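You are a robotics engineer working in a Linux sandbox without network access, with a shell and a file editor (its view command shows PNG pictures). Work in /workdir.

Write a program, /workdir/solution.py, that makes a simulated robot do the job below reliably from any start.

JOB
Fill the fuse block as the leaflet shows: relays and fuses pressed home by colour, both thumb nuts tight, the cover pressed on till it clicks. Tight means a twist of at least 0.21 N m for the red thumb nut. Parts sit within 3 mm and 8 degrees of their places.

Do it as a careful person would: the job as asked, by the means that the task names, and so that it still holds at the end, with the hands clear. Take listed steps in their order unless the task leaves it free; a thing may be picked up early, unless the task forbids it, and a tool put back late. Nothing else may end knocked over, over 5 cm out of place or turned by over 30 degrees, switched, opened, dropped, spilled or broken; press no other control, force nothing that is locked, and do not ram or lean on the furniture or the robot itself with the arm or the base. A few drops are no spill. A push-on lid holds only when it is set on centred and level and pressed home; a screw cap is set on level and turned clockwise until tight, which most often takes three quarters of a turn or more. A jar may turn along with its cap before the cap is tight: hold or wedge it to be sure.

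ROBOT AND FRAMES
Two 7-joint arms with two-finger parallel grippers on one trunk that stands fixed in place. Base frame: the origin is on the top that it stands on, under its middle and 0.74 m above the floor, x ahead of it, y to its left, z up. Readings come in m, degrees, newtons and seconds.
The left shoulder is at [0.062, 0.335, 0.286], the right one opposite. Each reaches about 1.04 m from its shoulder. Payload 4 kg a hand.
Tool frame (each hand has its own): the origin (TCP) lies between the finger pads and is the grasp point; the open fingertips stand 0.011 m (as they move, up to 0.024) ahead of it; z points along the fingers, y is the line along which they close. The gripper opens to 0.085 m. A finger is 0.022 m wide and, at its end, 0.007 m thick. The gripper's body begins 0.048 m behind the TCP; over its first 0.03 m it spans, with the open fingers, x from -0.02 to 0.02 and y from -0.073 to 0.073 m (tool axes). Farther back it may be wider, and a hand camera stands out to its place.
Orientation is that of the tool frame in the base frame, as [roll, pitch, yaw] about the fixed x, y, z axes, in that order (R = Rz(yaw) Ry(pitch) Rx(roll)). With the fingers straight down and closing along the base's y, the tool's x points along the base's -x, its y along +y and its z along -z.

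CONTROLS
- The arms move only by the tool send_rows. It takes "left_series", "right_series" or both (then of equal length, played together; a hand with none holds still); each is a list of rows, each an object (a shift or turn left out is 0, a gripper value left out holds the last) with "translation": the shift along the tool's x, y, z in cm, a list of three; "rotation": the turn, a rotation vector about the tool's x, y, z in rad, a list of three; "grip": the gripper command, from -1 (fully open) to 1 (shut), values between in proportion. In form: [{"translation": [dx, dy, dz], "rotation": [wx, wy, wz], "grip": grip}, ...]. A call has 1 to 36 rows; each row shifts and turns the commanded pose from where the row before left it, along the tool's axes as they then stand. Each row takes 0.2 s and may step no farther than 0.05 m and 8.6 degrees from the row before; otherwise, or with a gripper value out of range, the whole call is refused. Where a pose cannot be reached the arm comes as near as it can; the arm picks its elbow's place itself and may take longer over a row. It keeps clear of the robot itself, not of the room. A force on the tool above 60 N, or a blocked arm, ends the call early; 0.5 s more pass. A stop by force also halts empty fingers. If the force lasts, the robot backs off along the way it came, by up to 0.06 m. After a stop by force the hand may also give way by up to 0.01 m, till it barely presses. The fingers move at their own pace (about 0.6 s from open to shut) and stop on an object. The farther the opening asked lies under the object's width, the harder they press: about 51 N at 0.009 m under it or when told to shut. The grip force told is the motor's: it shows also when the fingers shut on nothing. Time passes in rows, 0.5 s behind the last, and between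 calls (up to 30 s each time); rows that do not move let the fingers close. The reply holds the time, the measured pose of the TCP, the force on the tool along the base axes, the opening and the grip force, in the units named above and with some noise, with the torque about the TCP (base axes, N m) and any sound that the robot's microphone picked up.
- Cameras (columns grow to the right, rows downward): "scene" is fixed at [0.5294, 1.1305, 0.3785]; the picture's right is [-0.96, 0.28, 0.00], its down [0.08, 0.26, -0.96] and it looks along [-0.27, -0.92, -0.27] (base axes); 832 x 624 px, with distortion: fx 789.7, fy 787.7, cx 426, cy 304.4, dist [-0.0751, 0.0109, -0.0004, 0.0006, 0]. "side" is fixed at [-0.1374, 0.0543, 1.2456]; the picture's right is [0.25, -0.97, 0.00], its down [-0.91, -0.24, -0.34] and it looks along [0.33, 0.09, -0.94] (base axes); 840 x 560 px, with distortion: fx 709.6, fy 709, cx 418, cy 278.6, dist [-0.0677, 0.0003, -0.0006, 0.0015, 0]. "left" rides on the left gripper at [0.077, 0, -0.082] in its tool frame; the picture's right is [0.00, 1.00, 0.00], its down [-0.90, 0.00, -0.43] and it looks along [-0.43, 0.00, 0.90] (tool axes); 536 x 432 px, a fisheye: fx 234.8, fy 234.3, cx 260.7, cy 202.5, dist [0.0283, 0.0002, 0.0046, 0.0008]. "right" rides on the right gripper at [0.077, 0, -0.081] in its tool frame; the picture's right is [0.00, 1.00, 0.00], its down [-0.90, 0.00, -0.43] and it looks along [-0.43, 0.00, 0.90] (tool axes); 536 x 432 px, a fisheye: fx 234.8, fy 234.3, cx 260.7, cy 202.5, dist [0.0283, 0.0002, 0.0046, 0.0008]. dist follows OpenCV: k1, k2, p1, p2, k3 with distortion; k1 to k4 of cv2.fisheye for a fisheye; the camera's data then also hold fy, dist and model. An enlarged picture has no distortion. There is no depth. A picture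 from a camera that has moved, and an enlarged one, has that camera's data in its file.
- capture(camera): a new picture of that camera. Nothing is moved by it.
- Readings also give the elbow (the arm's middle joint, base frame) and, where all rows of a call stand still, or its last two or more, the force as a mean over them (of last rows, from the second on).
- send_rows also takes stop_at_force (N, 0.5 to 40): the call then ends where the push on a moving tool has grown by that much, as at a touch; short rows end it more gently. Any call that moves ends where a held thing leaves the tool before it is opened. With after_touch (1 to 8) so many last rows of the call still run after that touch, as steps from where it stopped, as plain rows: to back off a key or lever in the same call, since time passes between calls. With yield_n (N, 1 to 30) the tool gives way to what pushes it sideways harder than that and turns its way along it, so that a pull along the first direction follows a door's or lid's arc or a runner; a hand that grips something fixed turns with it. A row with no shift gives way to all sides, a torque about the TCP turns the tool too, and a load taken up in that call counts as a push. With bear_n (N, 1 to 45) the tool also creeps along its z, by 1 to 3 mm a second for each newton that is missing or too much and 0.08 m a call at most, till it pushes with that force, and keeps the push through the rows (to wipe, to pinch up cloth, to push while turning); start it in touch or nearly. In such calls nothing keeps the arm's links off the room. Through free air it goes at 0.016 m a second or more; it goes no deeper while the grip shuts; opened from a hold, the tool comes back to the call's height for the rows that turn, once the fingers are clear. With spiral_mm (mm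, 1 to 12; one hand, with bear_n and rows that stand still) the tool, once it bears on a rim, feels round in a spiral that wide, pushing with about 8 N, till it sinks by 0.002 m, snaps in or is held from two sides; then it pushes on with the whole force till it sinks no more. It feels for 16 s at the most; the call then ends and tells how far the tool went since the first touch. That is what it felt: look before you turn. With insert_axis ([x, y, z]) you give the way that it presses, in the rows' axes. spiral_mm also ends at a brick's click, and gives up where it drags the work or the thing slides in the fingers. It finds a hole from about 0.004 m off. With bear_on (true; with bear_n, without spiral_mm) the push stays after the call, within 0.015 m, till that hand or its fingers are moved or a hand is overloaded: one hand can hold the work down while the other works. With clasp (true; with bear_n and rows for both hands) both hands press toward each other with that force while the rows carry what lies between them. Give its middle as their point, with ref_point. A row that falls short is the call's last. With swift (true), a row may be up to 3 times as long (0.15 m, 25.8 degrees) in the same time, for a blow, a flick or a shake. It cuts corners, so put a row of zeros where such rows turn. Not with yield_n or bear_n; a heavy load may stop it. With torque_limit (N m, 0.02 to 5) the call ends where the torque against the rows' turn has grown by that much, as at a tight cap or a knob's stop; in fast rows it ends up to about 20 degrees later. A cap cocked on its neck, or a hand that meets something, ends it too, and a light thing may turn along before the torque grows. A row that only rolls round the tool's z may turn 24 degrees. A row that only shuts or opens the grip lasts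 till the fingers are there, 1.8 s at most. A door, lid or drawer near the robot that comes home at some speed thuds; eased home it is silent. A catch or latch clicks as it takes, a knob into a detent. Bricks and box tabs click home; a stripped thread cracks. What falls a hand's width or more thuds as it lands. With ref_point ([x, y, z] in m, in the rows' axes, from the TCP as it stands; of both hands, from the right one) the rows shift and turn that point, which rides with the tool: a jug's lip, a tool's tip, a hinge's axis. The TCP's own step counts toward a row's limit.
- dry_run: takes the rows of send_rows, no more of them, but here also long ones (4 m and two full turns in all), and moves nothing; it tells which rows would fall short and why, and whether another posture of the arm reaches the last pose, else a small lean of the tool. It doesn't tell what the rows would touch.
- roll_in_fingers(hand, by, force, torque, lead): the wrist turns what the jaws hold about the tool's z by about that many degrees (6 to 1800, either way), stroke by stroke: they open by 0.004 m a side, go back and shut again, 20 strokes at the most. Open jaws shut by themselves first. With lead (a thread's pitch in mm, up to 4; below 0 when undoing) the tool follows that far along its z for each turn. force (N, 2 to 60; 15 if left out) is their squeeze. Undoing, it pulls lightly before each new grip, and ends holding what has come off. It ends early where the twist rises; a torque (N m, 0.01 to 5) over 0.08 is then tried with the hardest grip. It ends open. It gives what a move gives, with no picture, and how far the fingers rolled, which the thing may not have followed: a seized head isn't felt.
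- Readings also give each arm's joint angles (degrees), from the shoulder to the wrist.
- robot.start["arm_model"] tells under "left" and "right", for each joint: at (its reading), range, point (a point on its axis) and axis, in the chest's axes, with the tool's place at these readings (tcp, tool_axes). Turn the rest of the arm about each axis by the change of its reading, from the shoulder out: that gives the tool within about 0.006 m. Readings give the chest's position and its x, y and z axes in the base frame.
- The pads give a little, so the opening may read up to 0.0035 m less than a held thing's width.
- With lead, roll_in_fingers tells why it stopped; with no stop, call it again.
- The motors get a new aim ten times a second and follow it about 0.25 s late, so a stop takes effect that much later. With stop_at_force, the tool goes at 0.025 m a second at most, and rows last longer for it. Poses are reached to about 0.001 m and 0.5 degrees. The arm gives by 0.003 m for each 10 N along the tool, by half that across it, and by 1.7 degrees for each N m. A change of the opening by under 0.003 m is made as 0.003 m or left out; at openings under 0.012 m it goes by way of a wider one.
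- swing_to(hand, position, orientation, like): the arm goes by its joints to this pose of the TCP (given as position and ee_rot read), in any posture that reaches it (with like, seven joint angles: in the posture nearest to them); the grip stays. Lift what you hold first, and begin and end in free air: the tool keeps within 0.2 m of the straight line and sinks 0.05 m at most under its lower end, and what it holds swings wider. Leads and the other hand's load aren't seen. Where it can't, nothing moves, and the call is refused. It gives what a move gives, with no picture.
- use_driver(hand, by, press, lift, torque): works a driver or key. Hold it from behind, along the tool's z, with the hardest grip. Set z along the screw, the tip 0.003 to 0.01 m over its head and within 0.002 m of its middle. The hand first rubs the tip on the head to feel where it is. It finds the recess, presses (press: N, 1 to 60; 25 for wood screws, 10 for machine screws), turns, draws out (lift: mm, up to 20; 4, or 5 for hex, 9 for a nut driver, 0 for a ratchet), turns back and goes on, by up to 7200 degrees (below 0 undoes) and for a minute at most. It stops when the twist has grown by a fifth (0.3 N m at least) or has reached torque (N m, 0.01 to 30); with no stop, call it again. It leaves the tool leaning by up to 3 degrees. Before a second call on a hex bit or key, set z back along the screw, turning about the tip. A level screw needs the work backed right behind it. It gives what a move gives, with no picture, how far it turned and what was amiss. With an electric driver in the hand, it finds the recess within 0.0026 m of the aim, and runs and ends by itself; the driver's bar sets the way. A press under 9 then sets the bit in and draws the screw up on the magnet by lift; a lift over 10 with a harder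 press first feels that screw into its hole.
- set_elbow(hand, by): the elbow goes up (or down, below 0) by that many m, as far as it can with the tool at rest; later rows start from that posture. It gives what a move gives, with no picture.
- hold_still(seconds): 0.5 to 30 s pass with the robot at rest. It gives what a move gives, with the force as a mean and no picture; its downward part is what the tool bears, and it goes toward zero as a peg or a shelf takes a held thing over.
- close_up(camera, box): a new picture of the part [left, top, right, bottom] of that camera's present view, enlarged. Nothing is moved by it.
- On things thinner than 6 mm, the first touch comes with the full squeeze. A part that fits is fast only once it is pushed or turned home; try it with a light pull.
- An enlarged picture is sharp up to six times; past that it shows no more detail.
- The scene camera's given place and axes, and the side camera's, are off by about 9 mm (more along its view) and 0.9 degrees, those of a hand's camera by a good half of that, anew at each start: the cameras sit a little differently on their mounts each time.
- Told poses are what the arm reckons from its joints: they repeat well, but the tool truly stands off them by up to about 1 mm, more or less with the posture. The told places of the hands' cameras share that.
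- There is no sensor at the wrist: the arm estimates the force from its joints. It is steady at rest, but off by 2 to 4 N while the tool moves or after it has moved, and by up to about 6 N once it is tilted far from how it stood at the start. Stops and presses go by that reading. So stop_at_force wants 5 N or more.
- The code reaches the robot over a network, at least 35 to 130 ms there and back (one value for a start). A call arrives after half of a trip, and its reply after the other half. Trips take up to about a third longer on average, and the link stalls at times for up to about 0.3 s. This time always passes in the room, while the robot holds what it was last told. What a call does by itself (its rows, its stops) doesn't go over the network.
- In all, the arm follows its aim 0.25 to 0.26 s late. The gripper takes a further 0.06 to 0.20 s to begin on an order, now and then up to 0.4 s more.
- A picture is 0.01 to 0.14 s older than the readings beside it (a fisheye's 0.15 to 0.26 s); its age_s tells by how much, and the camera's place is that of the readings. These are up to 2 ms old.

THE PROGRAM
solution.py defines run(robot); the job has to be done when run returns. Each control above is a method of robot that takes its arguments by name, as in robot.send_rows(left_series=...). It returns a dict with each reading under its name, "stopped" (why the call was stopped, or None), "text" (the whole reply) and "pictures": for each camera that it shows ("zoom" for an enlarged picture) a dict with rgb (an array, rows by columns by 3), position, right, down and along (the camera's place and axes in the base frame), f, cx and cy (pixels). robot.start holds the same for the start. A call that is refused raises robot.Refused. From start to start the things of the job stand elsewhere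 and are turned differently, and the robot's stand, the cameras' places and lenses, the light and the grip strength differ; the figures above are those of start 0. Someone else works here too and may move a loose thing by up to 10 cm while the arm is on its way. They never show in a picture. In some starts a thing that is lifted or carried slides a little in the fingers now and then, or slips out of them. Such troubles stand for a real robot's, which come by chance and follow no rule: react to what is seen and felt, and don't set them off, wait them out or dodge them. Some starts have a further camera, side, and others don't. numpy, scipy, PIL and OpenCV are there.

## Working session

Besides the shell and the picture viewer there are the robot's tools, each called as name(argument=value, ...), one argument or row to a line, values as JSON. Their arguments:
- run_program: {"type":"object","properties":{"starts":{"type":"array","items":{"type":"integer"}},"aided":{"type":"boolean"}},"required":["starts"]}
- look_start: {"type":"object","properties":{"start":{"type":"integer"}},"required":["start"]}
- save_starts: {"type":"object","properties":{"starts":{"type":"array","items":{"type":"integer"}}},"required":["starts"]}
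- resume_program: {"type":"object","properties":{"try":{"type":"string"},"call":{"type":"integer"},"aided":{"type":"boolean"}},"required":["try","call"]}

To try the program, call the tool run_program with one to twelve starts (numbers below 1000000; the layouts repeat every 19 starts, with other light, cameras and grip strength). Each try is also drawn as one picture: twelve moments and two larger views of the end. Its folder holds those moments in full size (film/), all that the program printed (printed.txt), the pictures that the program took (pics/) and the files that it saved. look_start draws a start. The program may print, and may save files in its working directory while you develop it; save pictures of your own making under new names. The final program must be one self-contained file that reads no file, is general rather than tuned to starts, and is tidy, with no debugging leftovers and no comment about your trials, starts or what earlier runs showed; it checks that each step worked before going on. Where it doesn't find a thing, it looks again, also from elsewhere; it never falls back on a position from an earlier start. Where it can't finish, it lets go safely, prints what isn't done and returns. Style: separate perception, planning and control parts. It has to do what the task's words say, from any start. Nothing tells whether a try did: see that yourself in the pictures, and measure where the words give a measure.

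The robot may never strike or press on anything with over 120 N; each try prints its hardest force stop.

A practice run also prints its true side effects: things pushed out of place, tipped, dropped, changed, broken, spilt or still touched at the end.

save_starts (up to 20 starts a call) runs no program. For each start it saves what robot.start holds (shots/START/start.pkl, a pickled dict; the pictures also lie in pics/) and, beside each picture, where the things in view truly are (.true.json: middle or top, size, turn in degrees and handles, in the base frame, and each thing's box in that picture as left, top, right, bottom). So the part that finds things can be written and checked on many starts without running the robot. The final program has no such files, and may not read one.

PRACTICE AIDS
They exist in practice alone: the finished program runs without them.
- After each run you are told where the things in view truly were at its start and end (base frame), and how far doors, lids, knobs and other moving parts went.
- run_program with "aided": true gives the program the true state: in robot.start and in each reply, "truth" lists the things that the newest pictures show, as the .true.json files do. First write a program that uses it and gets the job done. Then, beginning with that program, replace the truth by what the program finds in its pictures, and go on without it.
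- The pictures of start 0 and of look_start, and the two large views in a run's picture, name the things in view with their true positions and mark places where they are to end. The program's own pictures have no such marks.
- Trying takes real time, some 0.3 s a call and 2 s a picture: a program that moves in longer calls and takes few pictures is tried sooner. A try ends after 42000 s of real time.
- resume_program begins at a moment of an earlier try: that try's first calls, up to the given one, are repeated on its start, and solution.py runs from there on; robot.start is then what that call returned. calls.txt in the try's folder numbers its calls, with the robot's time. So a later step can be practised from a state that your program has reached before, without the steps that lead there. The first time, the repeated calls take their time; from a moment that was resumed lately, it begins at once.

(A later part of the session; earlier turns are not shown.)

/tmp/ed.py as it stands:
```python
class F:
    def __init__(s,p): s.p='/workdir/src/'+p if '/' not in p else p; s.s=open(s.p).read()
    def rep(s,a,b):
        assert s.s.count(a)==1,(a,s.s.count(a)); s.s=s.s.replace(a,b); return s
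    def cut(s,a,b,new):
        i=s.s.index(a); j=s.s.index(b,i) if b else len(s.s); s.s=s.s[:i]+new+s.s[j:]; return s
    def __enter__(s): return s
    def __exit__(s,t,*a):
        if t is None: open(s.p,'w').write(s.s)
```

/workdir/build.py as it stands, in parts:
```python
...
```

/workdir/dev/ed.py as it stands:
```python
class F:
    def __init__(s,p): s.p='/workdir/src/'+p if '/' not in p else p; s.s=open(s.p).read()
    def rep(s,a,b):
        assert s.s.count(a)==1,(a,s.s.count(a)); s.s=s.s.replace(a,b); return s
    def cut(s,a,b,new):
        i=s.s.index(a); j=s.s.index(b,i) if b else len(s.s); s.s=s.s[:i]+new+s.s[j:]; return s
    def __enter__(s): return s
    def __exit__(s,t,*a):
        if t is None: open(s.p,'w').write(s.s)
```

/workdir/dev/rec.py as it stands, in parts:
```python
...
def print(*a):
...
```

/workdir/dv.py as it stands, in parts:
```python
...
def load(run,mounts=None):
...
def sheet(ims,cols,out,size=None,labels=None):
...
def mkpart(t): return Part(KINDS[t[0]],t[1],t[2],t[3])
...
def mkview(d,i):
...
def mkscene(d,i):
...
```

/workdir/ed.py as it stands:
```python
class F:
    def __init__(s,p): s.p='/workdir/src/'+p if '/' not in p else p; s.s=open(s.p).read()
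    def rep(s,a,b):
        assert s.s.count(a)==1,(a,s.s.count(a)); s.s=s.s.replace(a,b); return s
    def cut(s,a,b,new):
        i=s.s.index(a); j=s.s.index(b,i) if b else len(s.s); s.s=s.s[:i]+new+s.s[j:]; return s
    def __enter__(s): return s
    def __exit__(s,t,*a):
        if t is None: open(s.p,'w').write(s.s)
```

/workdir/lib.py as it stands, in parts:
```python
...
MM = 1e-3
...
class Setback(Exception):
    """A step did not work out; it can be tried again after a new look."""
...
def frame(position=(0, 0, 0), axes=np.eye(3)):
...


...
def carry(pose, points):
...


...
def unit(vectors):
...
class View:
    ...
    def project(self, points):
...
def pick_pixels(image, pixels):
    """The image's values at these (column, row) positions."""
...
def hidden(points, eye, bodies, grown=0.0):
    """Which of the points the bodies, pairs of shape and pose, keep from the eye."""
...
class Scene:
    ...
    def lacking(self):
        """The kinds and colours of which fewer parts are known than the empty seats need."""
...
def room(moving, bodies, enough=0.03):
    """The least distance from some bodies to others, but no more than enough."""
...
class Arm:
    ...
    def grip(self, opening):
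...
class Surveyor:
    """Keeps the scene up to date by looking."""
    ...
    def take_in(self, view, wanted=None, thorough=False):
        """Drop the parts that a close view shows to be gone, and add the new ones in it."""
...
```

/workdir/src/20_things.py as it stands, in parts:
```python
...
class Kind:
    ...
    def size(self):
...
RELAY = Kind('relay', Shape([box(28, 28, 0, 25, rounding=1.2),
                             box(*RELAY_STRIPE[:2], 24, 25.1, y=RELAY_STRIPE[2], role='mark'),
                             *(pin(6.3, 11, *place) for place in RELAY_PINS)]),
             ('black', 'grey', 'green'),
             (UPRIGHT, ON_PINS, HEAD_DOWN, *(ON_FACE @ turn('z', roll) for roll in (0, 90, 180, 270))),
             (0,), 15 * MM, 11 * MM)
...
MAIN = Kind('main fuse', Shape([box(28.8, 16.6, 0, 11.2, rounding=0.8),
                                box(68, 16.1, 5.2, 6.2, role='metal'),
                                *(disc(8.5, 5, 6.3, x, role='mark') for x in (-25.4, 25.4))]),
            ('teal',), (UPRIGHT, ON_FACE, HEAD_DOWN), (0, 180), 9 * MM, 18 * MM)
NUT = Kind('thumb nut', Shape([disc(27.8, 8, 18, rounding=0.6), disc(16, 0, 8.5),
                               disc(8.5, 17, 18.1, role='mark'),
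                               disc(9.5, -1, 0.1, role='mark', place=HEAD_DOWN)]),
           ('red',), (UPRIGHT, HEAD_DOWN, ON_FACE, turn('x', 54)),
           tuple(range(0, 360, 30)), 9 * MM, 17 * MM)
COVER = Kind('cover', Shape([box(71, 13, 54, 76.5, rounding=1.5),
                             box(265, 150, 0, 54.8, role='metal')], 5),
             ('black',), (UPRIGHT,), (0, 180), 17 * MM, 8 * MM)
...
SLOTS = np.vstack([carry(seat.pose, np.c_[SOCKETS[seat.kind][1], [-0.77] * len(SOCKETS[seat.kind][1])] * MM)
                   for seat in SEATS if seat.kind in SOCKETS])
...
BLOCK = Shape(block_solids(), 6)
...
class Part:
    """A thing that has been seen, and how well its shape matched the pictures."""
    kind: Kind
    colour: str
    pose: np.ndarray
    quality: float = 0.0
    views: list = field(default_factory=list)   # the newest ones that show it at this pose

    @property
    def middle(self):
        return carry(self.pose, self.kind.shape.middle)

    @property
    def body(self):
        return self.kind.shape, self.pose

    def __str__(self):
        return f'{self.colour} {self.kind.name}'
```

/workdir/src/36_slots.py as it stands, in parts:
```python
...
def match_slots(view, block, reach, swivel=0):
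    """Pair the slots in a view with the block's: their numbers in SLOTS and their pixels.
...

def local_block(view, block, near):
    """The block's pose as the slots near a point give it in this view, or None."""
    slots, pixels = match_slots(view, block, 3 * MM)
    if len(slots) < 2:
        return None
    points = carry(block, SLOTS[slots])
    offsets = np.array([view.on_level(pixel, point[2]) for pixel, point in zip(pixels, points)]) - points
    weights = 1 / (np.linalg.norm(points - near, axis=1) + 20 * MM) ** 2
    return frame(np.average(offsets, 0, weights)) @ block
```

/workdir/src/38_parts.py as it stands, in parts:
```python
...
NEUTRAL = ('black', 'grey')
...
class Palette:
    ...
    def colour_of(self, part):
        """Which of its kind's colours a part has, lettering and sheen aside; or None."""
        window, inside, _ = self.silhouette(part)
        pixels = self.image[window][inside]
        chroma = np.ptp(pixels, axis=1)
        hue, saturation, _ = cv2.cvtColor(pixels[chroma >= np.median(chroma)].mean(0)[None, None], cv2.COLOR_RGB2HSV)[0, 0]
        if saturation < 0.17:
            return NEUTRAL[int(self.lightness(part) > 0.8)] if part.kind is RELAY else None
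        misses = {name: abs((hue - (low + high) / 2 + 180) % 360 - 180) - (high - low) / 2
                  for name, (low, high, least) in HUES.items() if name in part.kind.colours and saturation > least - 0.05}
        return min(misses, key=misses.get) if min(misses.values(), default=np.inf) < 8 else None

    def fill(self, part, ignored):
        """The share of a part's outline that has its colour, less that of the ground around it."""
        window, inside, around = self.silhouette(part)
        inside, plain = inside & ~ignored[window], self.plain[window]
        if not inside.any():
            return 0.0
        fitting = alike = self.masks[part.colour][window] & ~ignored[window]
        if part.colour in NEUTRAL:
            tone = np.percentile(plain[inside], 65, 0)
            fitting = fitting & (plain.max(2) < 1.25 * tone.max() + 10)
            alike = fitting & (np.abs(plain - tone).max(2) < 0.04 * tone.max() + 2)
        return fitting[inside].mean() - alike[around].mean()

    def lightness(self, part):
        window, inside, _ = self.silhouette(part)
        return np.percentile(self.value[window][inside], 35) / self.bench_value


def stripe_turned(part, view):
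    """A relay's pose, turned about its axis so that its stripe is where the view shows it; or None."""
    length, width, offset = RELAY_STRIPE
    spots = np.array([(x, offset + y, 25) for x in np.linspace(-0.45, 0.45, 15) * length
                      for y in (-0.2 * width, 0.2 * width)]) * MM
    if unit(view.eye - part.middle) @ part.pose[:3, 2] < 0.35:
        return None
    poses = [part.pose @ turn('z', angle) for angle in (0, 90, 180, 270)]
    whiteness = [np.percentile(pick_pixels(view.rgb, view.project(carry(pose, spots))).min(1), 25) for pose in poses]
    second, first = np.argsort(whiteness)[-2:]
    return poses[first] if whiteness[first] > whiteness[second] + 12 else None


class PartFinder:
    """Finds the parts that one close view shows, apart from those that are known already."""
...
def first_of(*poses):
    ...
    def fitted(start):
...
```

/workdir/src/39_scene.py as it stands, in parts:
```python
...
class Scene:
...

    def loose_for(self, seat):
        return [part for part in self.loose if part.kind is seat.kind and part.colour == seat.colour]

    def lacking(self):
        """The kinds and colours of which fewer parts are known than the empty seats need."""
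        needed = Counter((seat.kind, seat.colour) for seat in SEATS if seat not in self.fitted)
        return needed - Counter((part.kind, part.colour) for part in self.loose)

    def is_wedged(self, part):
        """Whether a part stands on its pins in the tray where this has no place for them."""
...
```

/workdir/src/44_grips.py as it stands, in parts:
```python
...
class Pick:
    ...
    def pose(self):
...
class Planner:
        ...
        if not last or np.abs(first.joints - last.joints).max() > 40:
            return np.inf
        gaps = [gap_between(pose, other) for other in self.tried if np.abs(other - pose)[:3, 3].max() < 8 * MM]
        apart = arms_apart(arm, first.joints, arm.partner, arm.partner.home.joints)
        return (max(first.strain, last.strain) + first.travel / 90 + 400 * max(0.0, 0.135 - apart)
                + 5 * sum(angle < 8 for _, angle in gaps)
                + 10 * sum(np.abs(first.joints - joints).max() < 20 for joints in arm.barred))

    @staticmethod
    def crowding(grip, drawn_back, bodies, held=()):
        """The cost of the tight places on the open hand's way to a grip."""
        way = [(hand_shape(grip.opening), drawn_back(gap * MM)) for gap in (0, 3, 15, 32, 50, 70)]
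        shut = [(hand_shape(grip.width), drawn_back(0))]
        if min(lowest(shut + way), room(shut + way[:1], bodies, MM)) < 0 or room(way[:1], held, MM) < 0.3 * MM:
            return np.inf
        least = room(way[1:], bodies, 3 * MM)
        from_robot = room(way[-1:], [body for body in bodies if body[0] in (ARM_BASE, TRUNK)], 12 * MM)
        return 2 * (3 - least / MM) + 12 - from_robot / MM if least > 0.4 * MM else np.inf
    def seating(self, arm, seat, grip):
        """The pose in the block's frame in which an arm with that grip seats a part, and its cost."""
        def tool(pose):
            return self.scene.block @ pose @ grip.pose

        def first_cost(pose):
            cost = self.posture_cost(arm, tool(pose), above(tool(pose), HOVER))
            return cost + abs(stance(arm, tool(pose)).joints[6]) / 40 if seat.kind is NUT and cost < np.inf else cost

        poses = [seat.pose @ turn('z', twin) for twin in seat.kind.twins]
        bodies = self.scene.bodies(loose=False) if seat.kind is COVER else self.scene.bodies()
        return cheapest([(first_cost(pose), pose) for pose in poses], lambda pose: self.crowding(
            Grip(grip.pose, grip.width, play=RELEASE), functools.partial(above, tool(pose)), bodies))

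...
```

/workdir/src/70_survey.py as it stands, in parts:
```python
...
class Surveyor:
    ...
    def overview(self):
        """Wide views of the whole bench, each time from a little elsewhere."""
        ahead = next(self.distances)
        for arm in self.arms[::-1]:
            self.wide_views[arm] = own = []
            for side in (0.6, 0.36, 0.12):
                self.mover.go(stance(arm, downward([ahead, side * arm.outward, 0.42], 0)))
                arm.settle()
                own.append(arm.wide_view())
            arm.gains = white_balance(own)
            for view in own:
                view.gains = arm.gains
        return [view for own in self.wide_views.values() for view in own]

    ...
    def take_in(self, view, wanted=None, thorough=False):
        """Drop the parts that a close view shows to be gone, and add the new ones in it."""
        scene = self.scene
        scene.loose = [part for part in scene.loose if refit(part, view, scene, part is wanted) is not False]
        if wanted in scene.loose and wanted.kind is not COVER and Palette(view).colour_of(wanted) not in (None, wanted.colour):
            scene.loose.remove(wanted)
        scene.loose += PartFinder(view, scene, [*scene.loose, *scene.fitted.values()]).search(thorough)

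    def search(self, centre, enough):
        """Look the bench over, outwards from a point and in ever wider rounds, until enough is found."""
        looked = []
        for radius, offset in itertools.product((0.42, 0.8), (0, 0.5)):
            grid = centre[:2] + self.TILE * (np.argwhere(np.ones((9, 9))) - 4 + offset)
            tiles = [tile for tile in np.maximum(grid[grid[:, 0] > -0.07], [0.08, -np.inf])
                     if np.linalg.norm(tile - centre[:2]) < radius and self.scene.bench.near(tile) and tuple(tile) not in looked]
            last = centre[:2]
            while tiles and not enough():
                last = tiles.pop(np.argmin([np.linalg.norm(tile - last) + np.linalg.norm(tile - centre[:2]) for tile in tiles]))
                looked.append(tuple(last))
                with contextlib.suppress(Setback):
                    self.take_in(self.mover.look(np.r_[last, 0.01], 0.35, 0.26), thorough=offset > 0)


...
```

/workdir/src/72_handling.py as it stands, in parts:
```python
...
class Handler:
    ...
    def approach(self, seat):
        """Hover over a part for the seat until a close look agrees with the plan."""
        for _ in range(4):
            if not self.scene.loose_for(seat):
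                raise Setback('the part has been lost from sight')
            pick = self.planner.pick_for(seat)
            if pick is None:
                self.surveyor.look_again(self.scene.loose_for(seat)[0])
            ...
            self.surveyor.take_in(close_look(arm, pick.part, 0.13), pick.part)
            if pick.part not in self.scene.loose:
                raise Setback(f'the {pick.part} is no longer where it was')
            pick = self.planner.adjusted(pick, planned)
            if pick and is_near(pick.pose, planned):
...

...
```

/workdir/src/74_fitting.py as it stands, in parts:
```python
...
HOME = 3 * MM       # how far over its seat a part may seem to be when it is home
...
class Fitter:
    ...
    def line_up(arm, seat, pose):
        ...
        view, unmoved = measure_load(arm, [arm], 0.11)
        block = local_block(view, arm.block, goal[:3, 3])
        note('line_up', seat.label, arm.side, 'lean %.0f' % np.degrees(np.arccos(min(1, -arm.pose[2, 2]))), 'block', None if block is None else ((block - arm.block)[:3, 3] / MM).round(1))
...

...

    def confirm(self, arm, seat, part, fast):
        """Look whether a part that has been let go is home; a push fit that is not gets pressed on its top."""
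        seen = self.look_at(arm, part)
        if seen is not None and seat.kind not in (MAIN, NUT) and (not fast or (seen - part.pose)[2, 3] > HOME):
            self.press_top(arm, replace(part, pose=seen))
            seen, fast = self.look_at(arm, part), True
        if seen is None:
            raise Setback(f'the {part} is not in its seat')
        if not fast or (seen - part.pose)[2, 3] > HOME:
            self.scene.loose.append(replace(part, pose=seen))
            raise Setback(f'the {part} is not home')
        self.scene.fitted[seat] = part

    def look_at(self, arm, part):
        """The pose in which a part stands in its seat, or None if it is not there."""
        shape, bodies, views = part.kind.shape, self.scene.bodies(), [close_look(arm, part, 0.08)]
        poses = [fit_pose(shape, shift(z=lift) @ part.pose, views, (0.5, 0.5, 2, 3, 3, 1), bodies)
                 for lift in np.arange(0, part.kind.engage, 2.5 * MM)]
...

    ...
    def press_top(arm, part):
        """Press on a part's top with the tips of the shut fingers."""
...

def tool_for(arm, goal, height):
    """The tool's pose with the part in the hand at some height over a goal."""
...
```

```bash
cd /workdir && ./py - <<'E'
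from ed import F
with F('20_things.py') as f:
    f.rep("""    views: list = field(default_factory=list)   # the newest ones that show it at this pose
""","""    views: list = field(default_factory=list)   # the newest ones that show it at this pose
    tones: list = field(default_factory=list)   # how light it has looked, if it is colourless
""")
with F('38_parts.py') as f:
    f.rep("return NEUTRAL[int(self.lightness(part) > 0.8)] if part.kind is RELAY else None","return self.shade_of(part) if part.kind is RELAY else None")
    f.cut("    def lightness(self, part):","\n\ndef stripe_turned",'''    def shade_of(self, part):
        """Black or grey, by a part's uppermost face in this view and the earlier ones, as a sheen may mislead one."""
        axis = np.abs(part.pose[2, :3]).argmax()
        height = np.sign(part.pose[2, axis]) * part.kind.size[axis] / 2
        face = part.kind.shape.middle + np.insert((np.argwhere(np.ones((11, 11))) - 5) * 2 * MM, axis, height, axis=1)
        part.tones.append(np.percentile(pick_pixels(self.value, self.view.project(carry(part.pose, face))), 35) / self.bench_value)
        return NEUTRAL[int(np.median(part.tones) > 0.97)]
''')
    f.rep("""        if part.colour in NEUTRAL:
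            part.colour = NEUTRAL[int(self.palette.lightness(part) > 0.8)]
""","""        if part.colour in NEUTRAL and not part.tones:
            part.colour = self.palette.shade_of(part)
""")
with F('70_survey.py') as f:
    f.cut("        if wanted in scene.loose and wanted.kind","\n    def search(",'''        finder = PartFinder(view, scene, [*scene.loose, *scene.fitted.values()])
        for part in scene.loose:
            if view in part.views and part.kind is not COVER and (part is wanted or part.colour in NEUTRAL):
                part.colour = finder.palette.colour_of(part) or part.colour
        scene.loose += finder.search(thorough)
''')
    f.rep('''        """Drop the parts that a close view shows to be gone, and add the new ones in it."""''','''        """Drop the parts that a close view shows to be gone, check the colours of the others and add the new ones."""''')
    f.rep("""            self.wide_views[arm] = own = []
""","""            self.wide_views[arm] = own = []
            arm.grip(arm.WIDE_OPEN)
""")
    f.rep('"""Wide views of the whole bench, each time from a little elsewhere."""','"""Wide views of the whole bench through the open jaws, each time from a little elsewhere."""')
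with F('72_handling.py') as f:
    f.rep("""            if pick.part not in self.scene.loose:
                raise Setback(f'the {pick.part} is no longer where it was')
""","""            if pick.part not in self.scene.loose_for(seat):
                raise Setback('the part is not where it seemed to be')
""")
with F('36_slots.py') as f:
    f.cut("def local_block(","    offsets = np.array([view.on_level",'''def local_block(view, block, near, blockers):
    """The block's pose as the slots near a point give it in this view, or None. Half hidden ones don't count."""
    slots, pixels = match_slots(view, block, 3 * MM)
    points = carry(block, SLOTS[slots])
    whole = ~hidden(points, view.eye, [*blockers, *view.hands], 4 * MM)
    points, pixels = points[whole], pixels[whole]
    if len(points) < 2:
        return None
''')
with F('39_scene.py') as f:
    f.cut("    def loose_for(","    def lacking",'''    def loose_for(self, seat):
        """The loose parts that belong in a seat. One that has come to lie on the block goes before the others."""
        parts = [part for part in self.loose if part.kind is seat.kind and part.colour == seat.colour]
        return [part for part in parts if self.on_block(part)][:1] or parts

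    def on_block(self, part):
        return part.middle[2] > 35 * MM and room([part.body], [(BLOCK, self.block)]) < 10 * MM

''')
with F('44_grips.py') as f:
    f.rep("""        bodies = self.scene.bodies(loose=False) if seat.kind is COVER else self.scene.bodies()
""","""        stray = next(filter(self.scene.on_block, self.scene.loose_for(seat)), None)
        bodies = self.scene.bodies(without=stray, loose=seat.kind is not COVER)
""")
with F('74_fitting.py') as f:
    f.rep("""    @staticmethod
    def line_up(arm, seat, pose):""","""    def line_up(self, arm, seat, pose):""")
    f.rep("block = local_block(view, arm.block, goal[:3, 3])","block = local_block(view, arm.block, goal[:3, 3], [part.body for part in (arm.load_in_place, *self.scene.fitted.values())])")
    f.cut("    def confirm(","    def look_at(",'''    def confirm(self, arm, seat, part, fast):
        """Look whether a part that has been let go is home.

        A push fit that may not be gets pressed on its top; after that, a click tells more than the picture.
        """
        seen, clicks = self.look_at(arm, part), arm.link.clicks
        home = fast and is_home(seen, part)
        if not home and seat.kind not in (MAIN, NUT) and (fast or seen is not None):
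            self.press_top(arm, replace(part, pose=first_of(seen, part.pose)))
            seen = self.look_at(arm, part)
            home = fast or arm.link.clicks > clicks or is_home(seen, part)
        if not home:
            self.scene.loose += [] if seen is None else [replace(part, pose=seen)]
            raise Setback(f'the {part} is not home')
        self.scene.fitted[seat] = part

''')
    f.rep('''def tool_for(arm, goal, height):''','''def is_home(seen, part):
    return seen is not None and (seen - part.pose)[2, 3] < HOME


def tool_for(arm, goal, height):''')
E
python build.py && ./py - <<'E'
from dv import *
# local_block old against new on recorded line_up views
out=[]
for f in sorted(glob.glob('runs/03[17]_start*/rec.pkl')):
    d=pickle.load(open(f,'rb'))
    for i,r in enumerate(d['views']):
        if not r['tag'].endswith('line_up') or r['side'] not in r['state']['loads']: continue
        v=mkview(d,i); sc=mkscene(d,i); p=mkpart(r['state']['loads'][r['side']][0]); p.pose=r['tool']@p.pose
        if p.kind is COVER: continue
        B=d['blocks'][r['side']]; near=p.pose[:3,3]*[1,1,0]+[0,0,0.046]
        hands=v.hands; v.hands=[]; a=local_block(v,B,near,[]); v.hands=hands
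        b=local_block(v,B,near,[q.body for q in (p,*sc.fitted.values())])
        g=lambda x: np.nan if x is None else np.linalg.norm((x-B)[:2,3])/MM
        out.append((f[5:17],i,p.kind.name,g(a),g(b)))
A=np.array([o[3:] for o in out]); print(len(A),np.isnan(A).sum(0),np.nanpercentile(A,[50,90,97,100],axis=0))
for o in out:
    if o[3]>1.1 or o[4]>1.1: print(o[:3],np.round(o[3:],1))
E
```

```text
2664 lines
263 [ 72 119] [[0.39 0.29]
 [0.88 0.57]
 [1.35 0.87]
 [1.98 1.69]]
('037_start102', 71, 'relay') [1.8 nan]
('037_start102', 103, 'blade fuse') [1.5 1.5]
('037_start107', 62, 'relay') [1.1 nan]
('037_start109', 96, 'blade fuse') [1.7 1.7]
('037_start112', 69, 'relay') [1.4 nan]
('037_start113', 25, 'main fuse') [1.4 nan]
('037_start113', 69, 'relay') [ 2. nan]
('037_start118', 86, 'relay') [1.3 0.4]
```

```bash
cd /workdir && grep -E " v(104) " runs/037_start102/log.txt | cut -c1-150 | head -12; grep -E " v(97) " runs/037_start109/log.txt | cut -c1-150 | head -12; ./py - <<'E'
from dv import *
ims=[]
for run,i in (('037_start102',103),('037_start109',96)):
    d=pickle.load(open(f'runs/{run}/rec.pkl','rb')); r=d['views'][i]; v=mkview(d,i); B=d['blocks'][r['side']]
    s,px=match_slots(v,B,3*MM); im=v.rgb.copy()
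    for u in v.project(carry(B,SLOTS[s])): cv2.circle(im,tuple(u.astype(int)),3,(255,0,255),1)
    for u in px: cv2.circle(im,tuple(u.astype(int)),2,(0,255,255),1)
    ims.append(im)
sheet(ims,2,'/tmp/v.png')
E
```

```text
#511 t1174 v104 measure_load left 1 moved [ 0.1 -0.1  0. ] ang 0.5 q 0.84
#511 t1174 v104       held err [-0.6 -0.2  0.2] tilt 1/1
#511 t1174 v104 line_up 15 A left lean 40 block [0.2 1.4 0. ]
#514 t1178 v104    press 4 [ 0.1 -0.1  0.5] [-0.3, 0.3, 0.6]
#515 t1179 v104    press 12 [-0.1 -0.  -0.7] [-1.4, 0.4, 8.2]
#516 t1180 v104    press 20 [-0.2 -0.3 -0.8] [0.3, 0.7, 20.4]
#517 t1181 v104 felt (0, 0) sunk 1.3 [-0.2 -0.2  6.2]
#518 t1182 v104    press 12 [-0.1 -0.2 -0.1] [0.3, -1.2, 11.5]
#519 t1184 v104    press 20 [-0.1 -0.3 -0.3] [1.5, 1.5, 23.6]
#520 t1185 v104    press 27 [-0.2 -0.9 -1.6] [-0.2, -1.6, 27.9]
#521 t1186 v104    press 33 [ 0.1 -2.2 -5.9] [-1.1, -1.6, 24.9]
#522 t1187 v104     send_rows left F [-0.8, -2.0, 34.9] w 0.0051 heard: snap
#472 t1155 v97 measure_load left 1 moved [-0.9  0.2 -0.6] ang 0.5 q 0.80
#472 t1155 v97       held err [-0.7 -0.4  0.1] tilt 0/1
#472 t1155 v97 line_up 10 A left lean 40 block [ 0.6 -1.6  0. ]
#475 t1158 v97    press 4 [0.1 0.  0.4] [0.3, -1.0, 6.4]
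#476 t1160 v97    press 12 [-0.  -0.1 -0.3] [1.0, -2.2, 15.1]
#477 t1161 v97    press 20 [-0.   0.1 -0.5] [1.5, -2.2, 23.8]
#478 t1162 v97 felt (0, 0) sunk 0.9 [ 0.1 -0.   6.4]
#482 t1165 v97    press 4 [ 0.3 -0.4  0.3] [2.4, -2.9, 5.9]
#483 t1166 v97    press 12 [ 0.3 -0.1 -0.4] [1.5, -3.3, 13.5]
#484 t1168 v97    press 20 [ 0.3  0.  -1.8] [0.8, -2.2, 21.4]
#485 t1168 v97 felt (1.7, 0) sunk 2.1 [0.2 1.6 5.1]
#486 t1170 v97    press 12 [ 0.   0.2 -0.1] [0.3, -2.6, 16.1]
```

View /tmp/v.png

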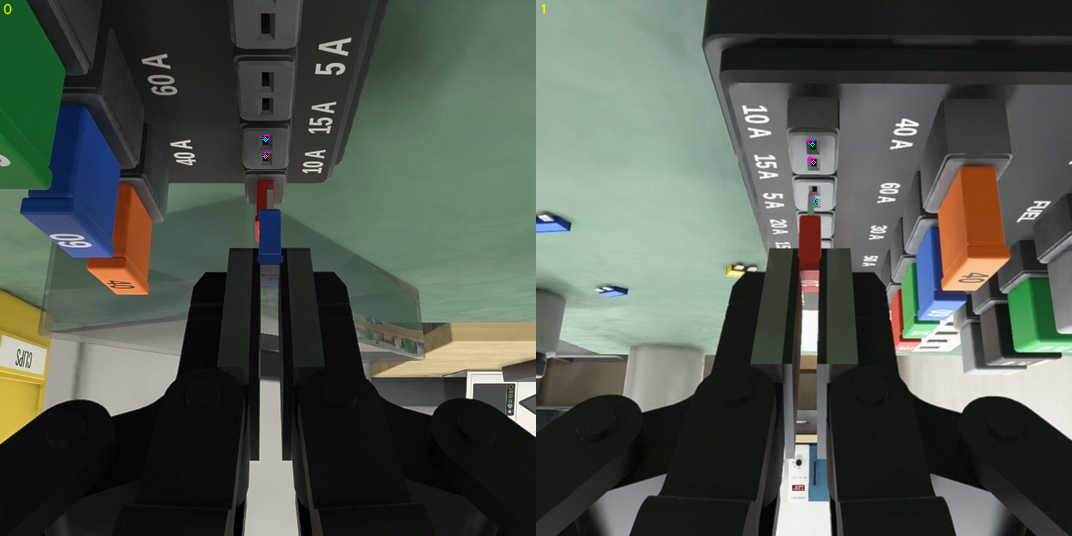

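```bash
cd /workdir && ./py - <<'E'
from ed import F
with F('36_slots.py') as f:
    f.rep("""    weights = 1 / (np.linalg.norm(points - near, axis=1) + 20 * MM) ** 2
    return frame(np.average(offsets, 0, weights)) @ block""","""    sights = unit(points - view.eye)
    offsets -= sights * (offsets * sights).sum(1, keepdims=True)    # one view does not tell how far away they are
    weights = 1 / (np.linalg.norm(points - near, axis=1) + 20 * MM) ** 2
    return frame(np.average(offsets, 0, weights) * [1, 1, 0]) @ block""")
E
python build.py && ./py - <<'E'
from dv import *
# replay the survey's views through the new take_in and list the relays
class M: pass
for run,last in (('037_start111',40),('037_start118',30),('037_start119',30),('037_start113',30)):
    d=pickle.load(open(f'runs/{run}/rec.pkl','rb'))
    ids=[i for i,r in enumerate(d['views'][:last]) if r['tag'] in('locate','search')]
    sc=mkscene(d,ids[1]); sc.loose=[]
    S=Surveyor.__new__(Surveyor); S.scene=sc
    for i in ids:
        S.take_in(mkview(d,i))
    print(run,len(ids),[(p.colour,p.middle.round(2),np.round(p.tones,2)) for p in sc.loose if p.kind is RELAY and p.colour!='green'],[(k.name,c) for k,c in sc.lacking()])
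E
```

```text
2666 lines
037_start111 25 [('grey', array([ 0.39, -0.04,  0.03]), array([1.29, 1.3 , 1.49, 1.3 ], dtype=float32)), ('black', array([ 0.4 , -0.09,  0.03]), array([0.78, 0.66, 0.48, 0.66, 0.48, 0.67], dtype=float32)), ('black', array([ 0.4 , -0.19,  0.03]), array([0.76, 0.55, 0.62, 0.85, 0.55], dtype=float32)), ('grey', array([0.22, 0.11, 0.01]), array([1.19, 1.08, 1.31, 1.3 ], dtype=float32))] [('cover', 'black')]
037_start118 15 [('grey', array([ 0.38, -0.02,  0.03]), array([1.32, 1.37], dtype=float32)), ('black', array([ 0.38, -0.07,  0.03]), array([0.87, 0.81, 0.45, 0.57], dtype=float32)), ('black', array([ 0.36, -0.22,  0.01]), array([0.74, 0.7 , 0.41], dtype=float32)), ('grey', array([0.44, 0.03, 0.01]), array([1.27], dtype=float32))] [('cover', 'black')]
037_start119 15 [('grey', array([ 0.38, -0.02,  0.03]), array([1.37, 1.41, 1.27], dtype=float32)), ('black', array([ 0.38, -0.07,  0.03]), array([0.89, 0.79, 0.75, 0.55], dtype=float32)), ('grey', array([0.45, 0.07, 0.01]), array([1.32, 1.19], dtype=float32)), ('black', array([ 0.42, -0.26,  0.01]), array([0.85, 0.84, 0.45], dtype=float32))] [('cover', 'black')]
037_start113 8 [('black', array([ 0.44, -0.09,  0.01]), array([0.47, 0.57, 0.49, 0.89], dtype=float32)), ('grey', array([ 0.41, -0.02,  0.01]), array([1.29, 1.5 , 1.4 ], dtype=float32)), ('black', array([ 0.5 , -0.08,  0.01]), array([0.38, 0.42, 0.8 ], dtype=float32)), ('grey', array([0.42, 0.09, 0.01]), array([1.24], dtype=float32))] [('cover', 'black')]
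```

```bash
cd /workdir && cp -r src bak/src_038 && python build.py dev/rec.py setbacks=16 tmax=4000
```

```text
2666 lines
```

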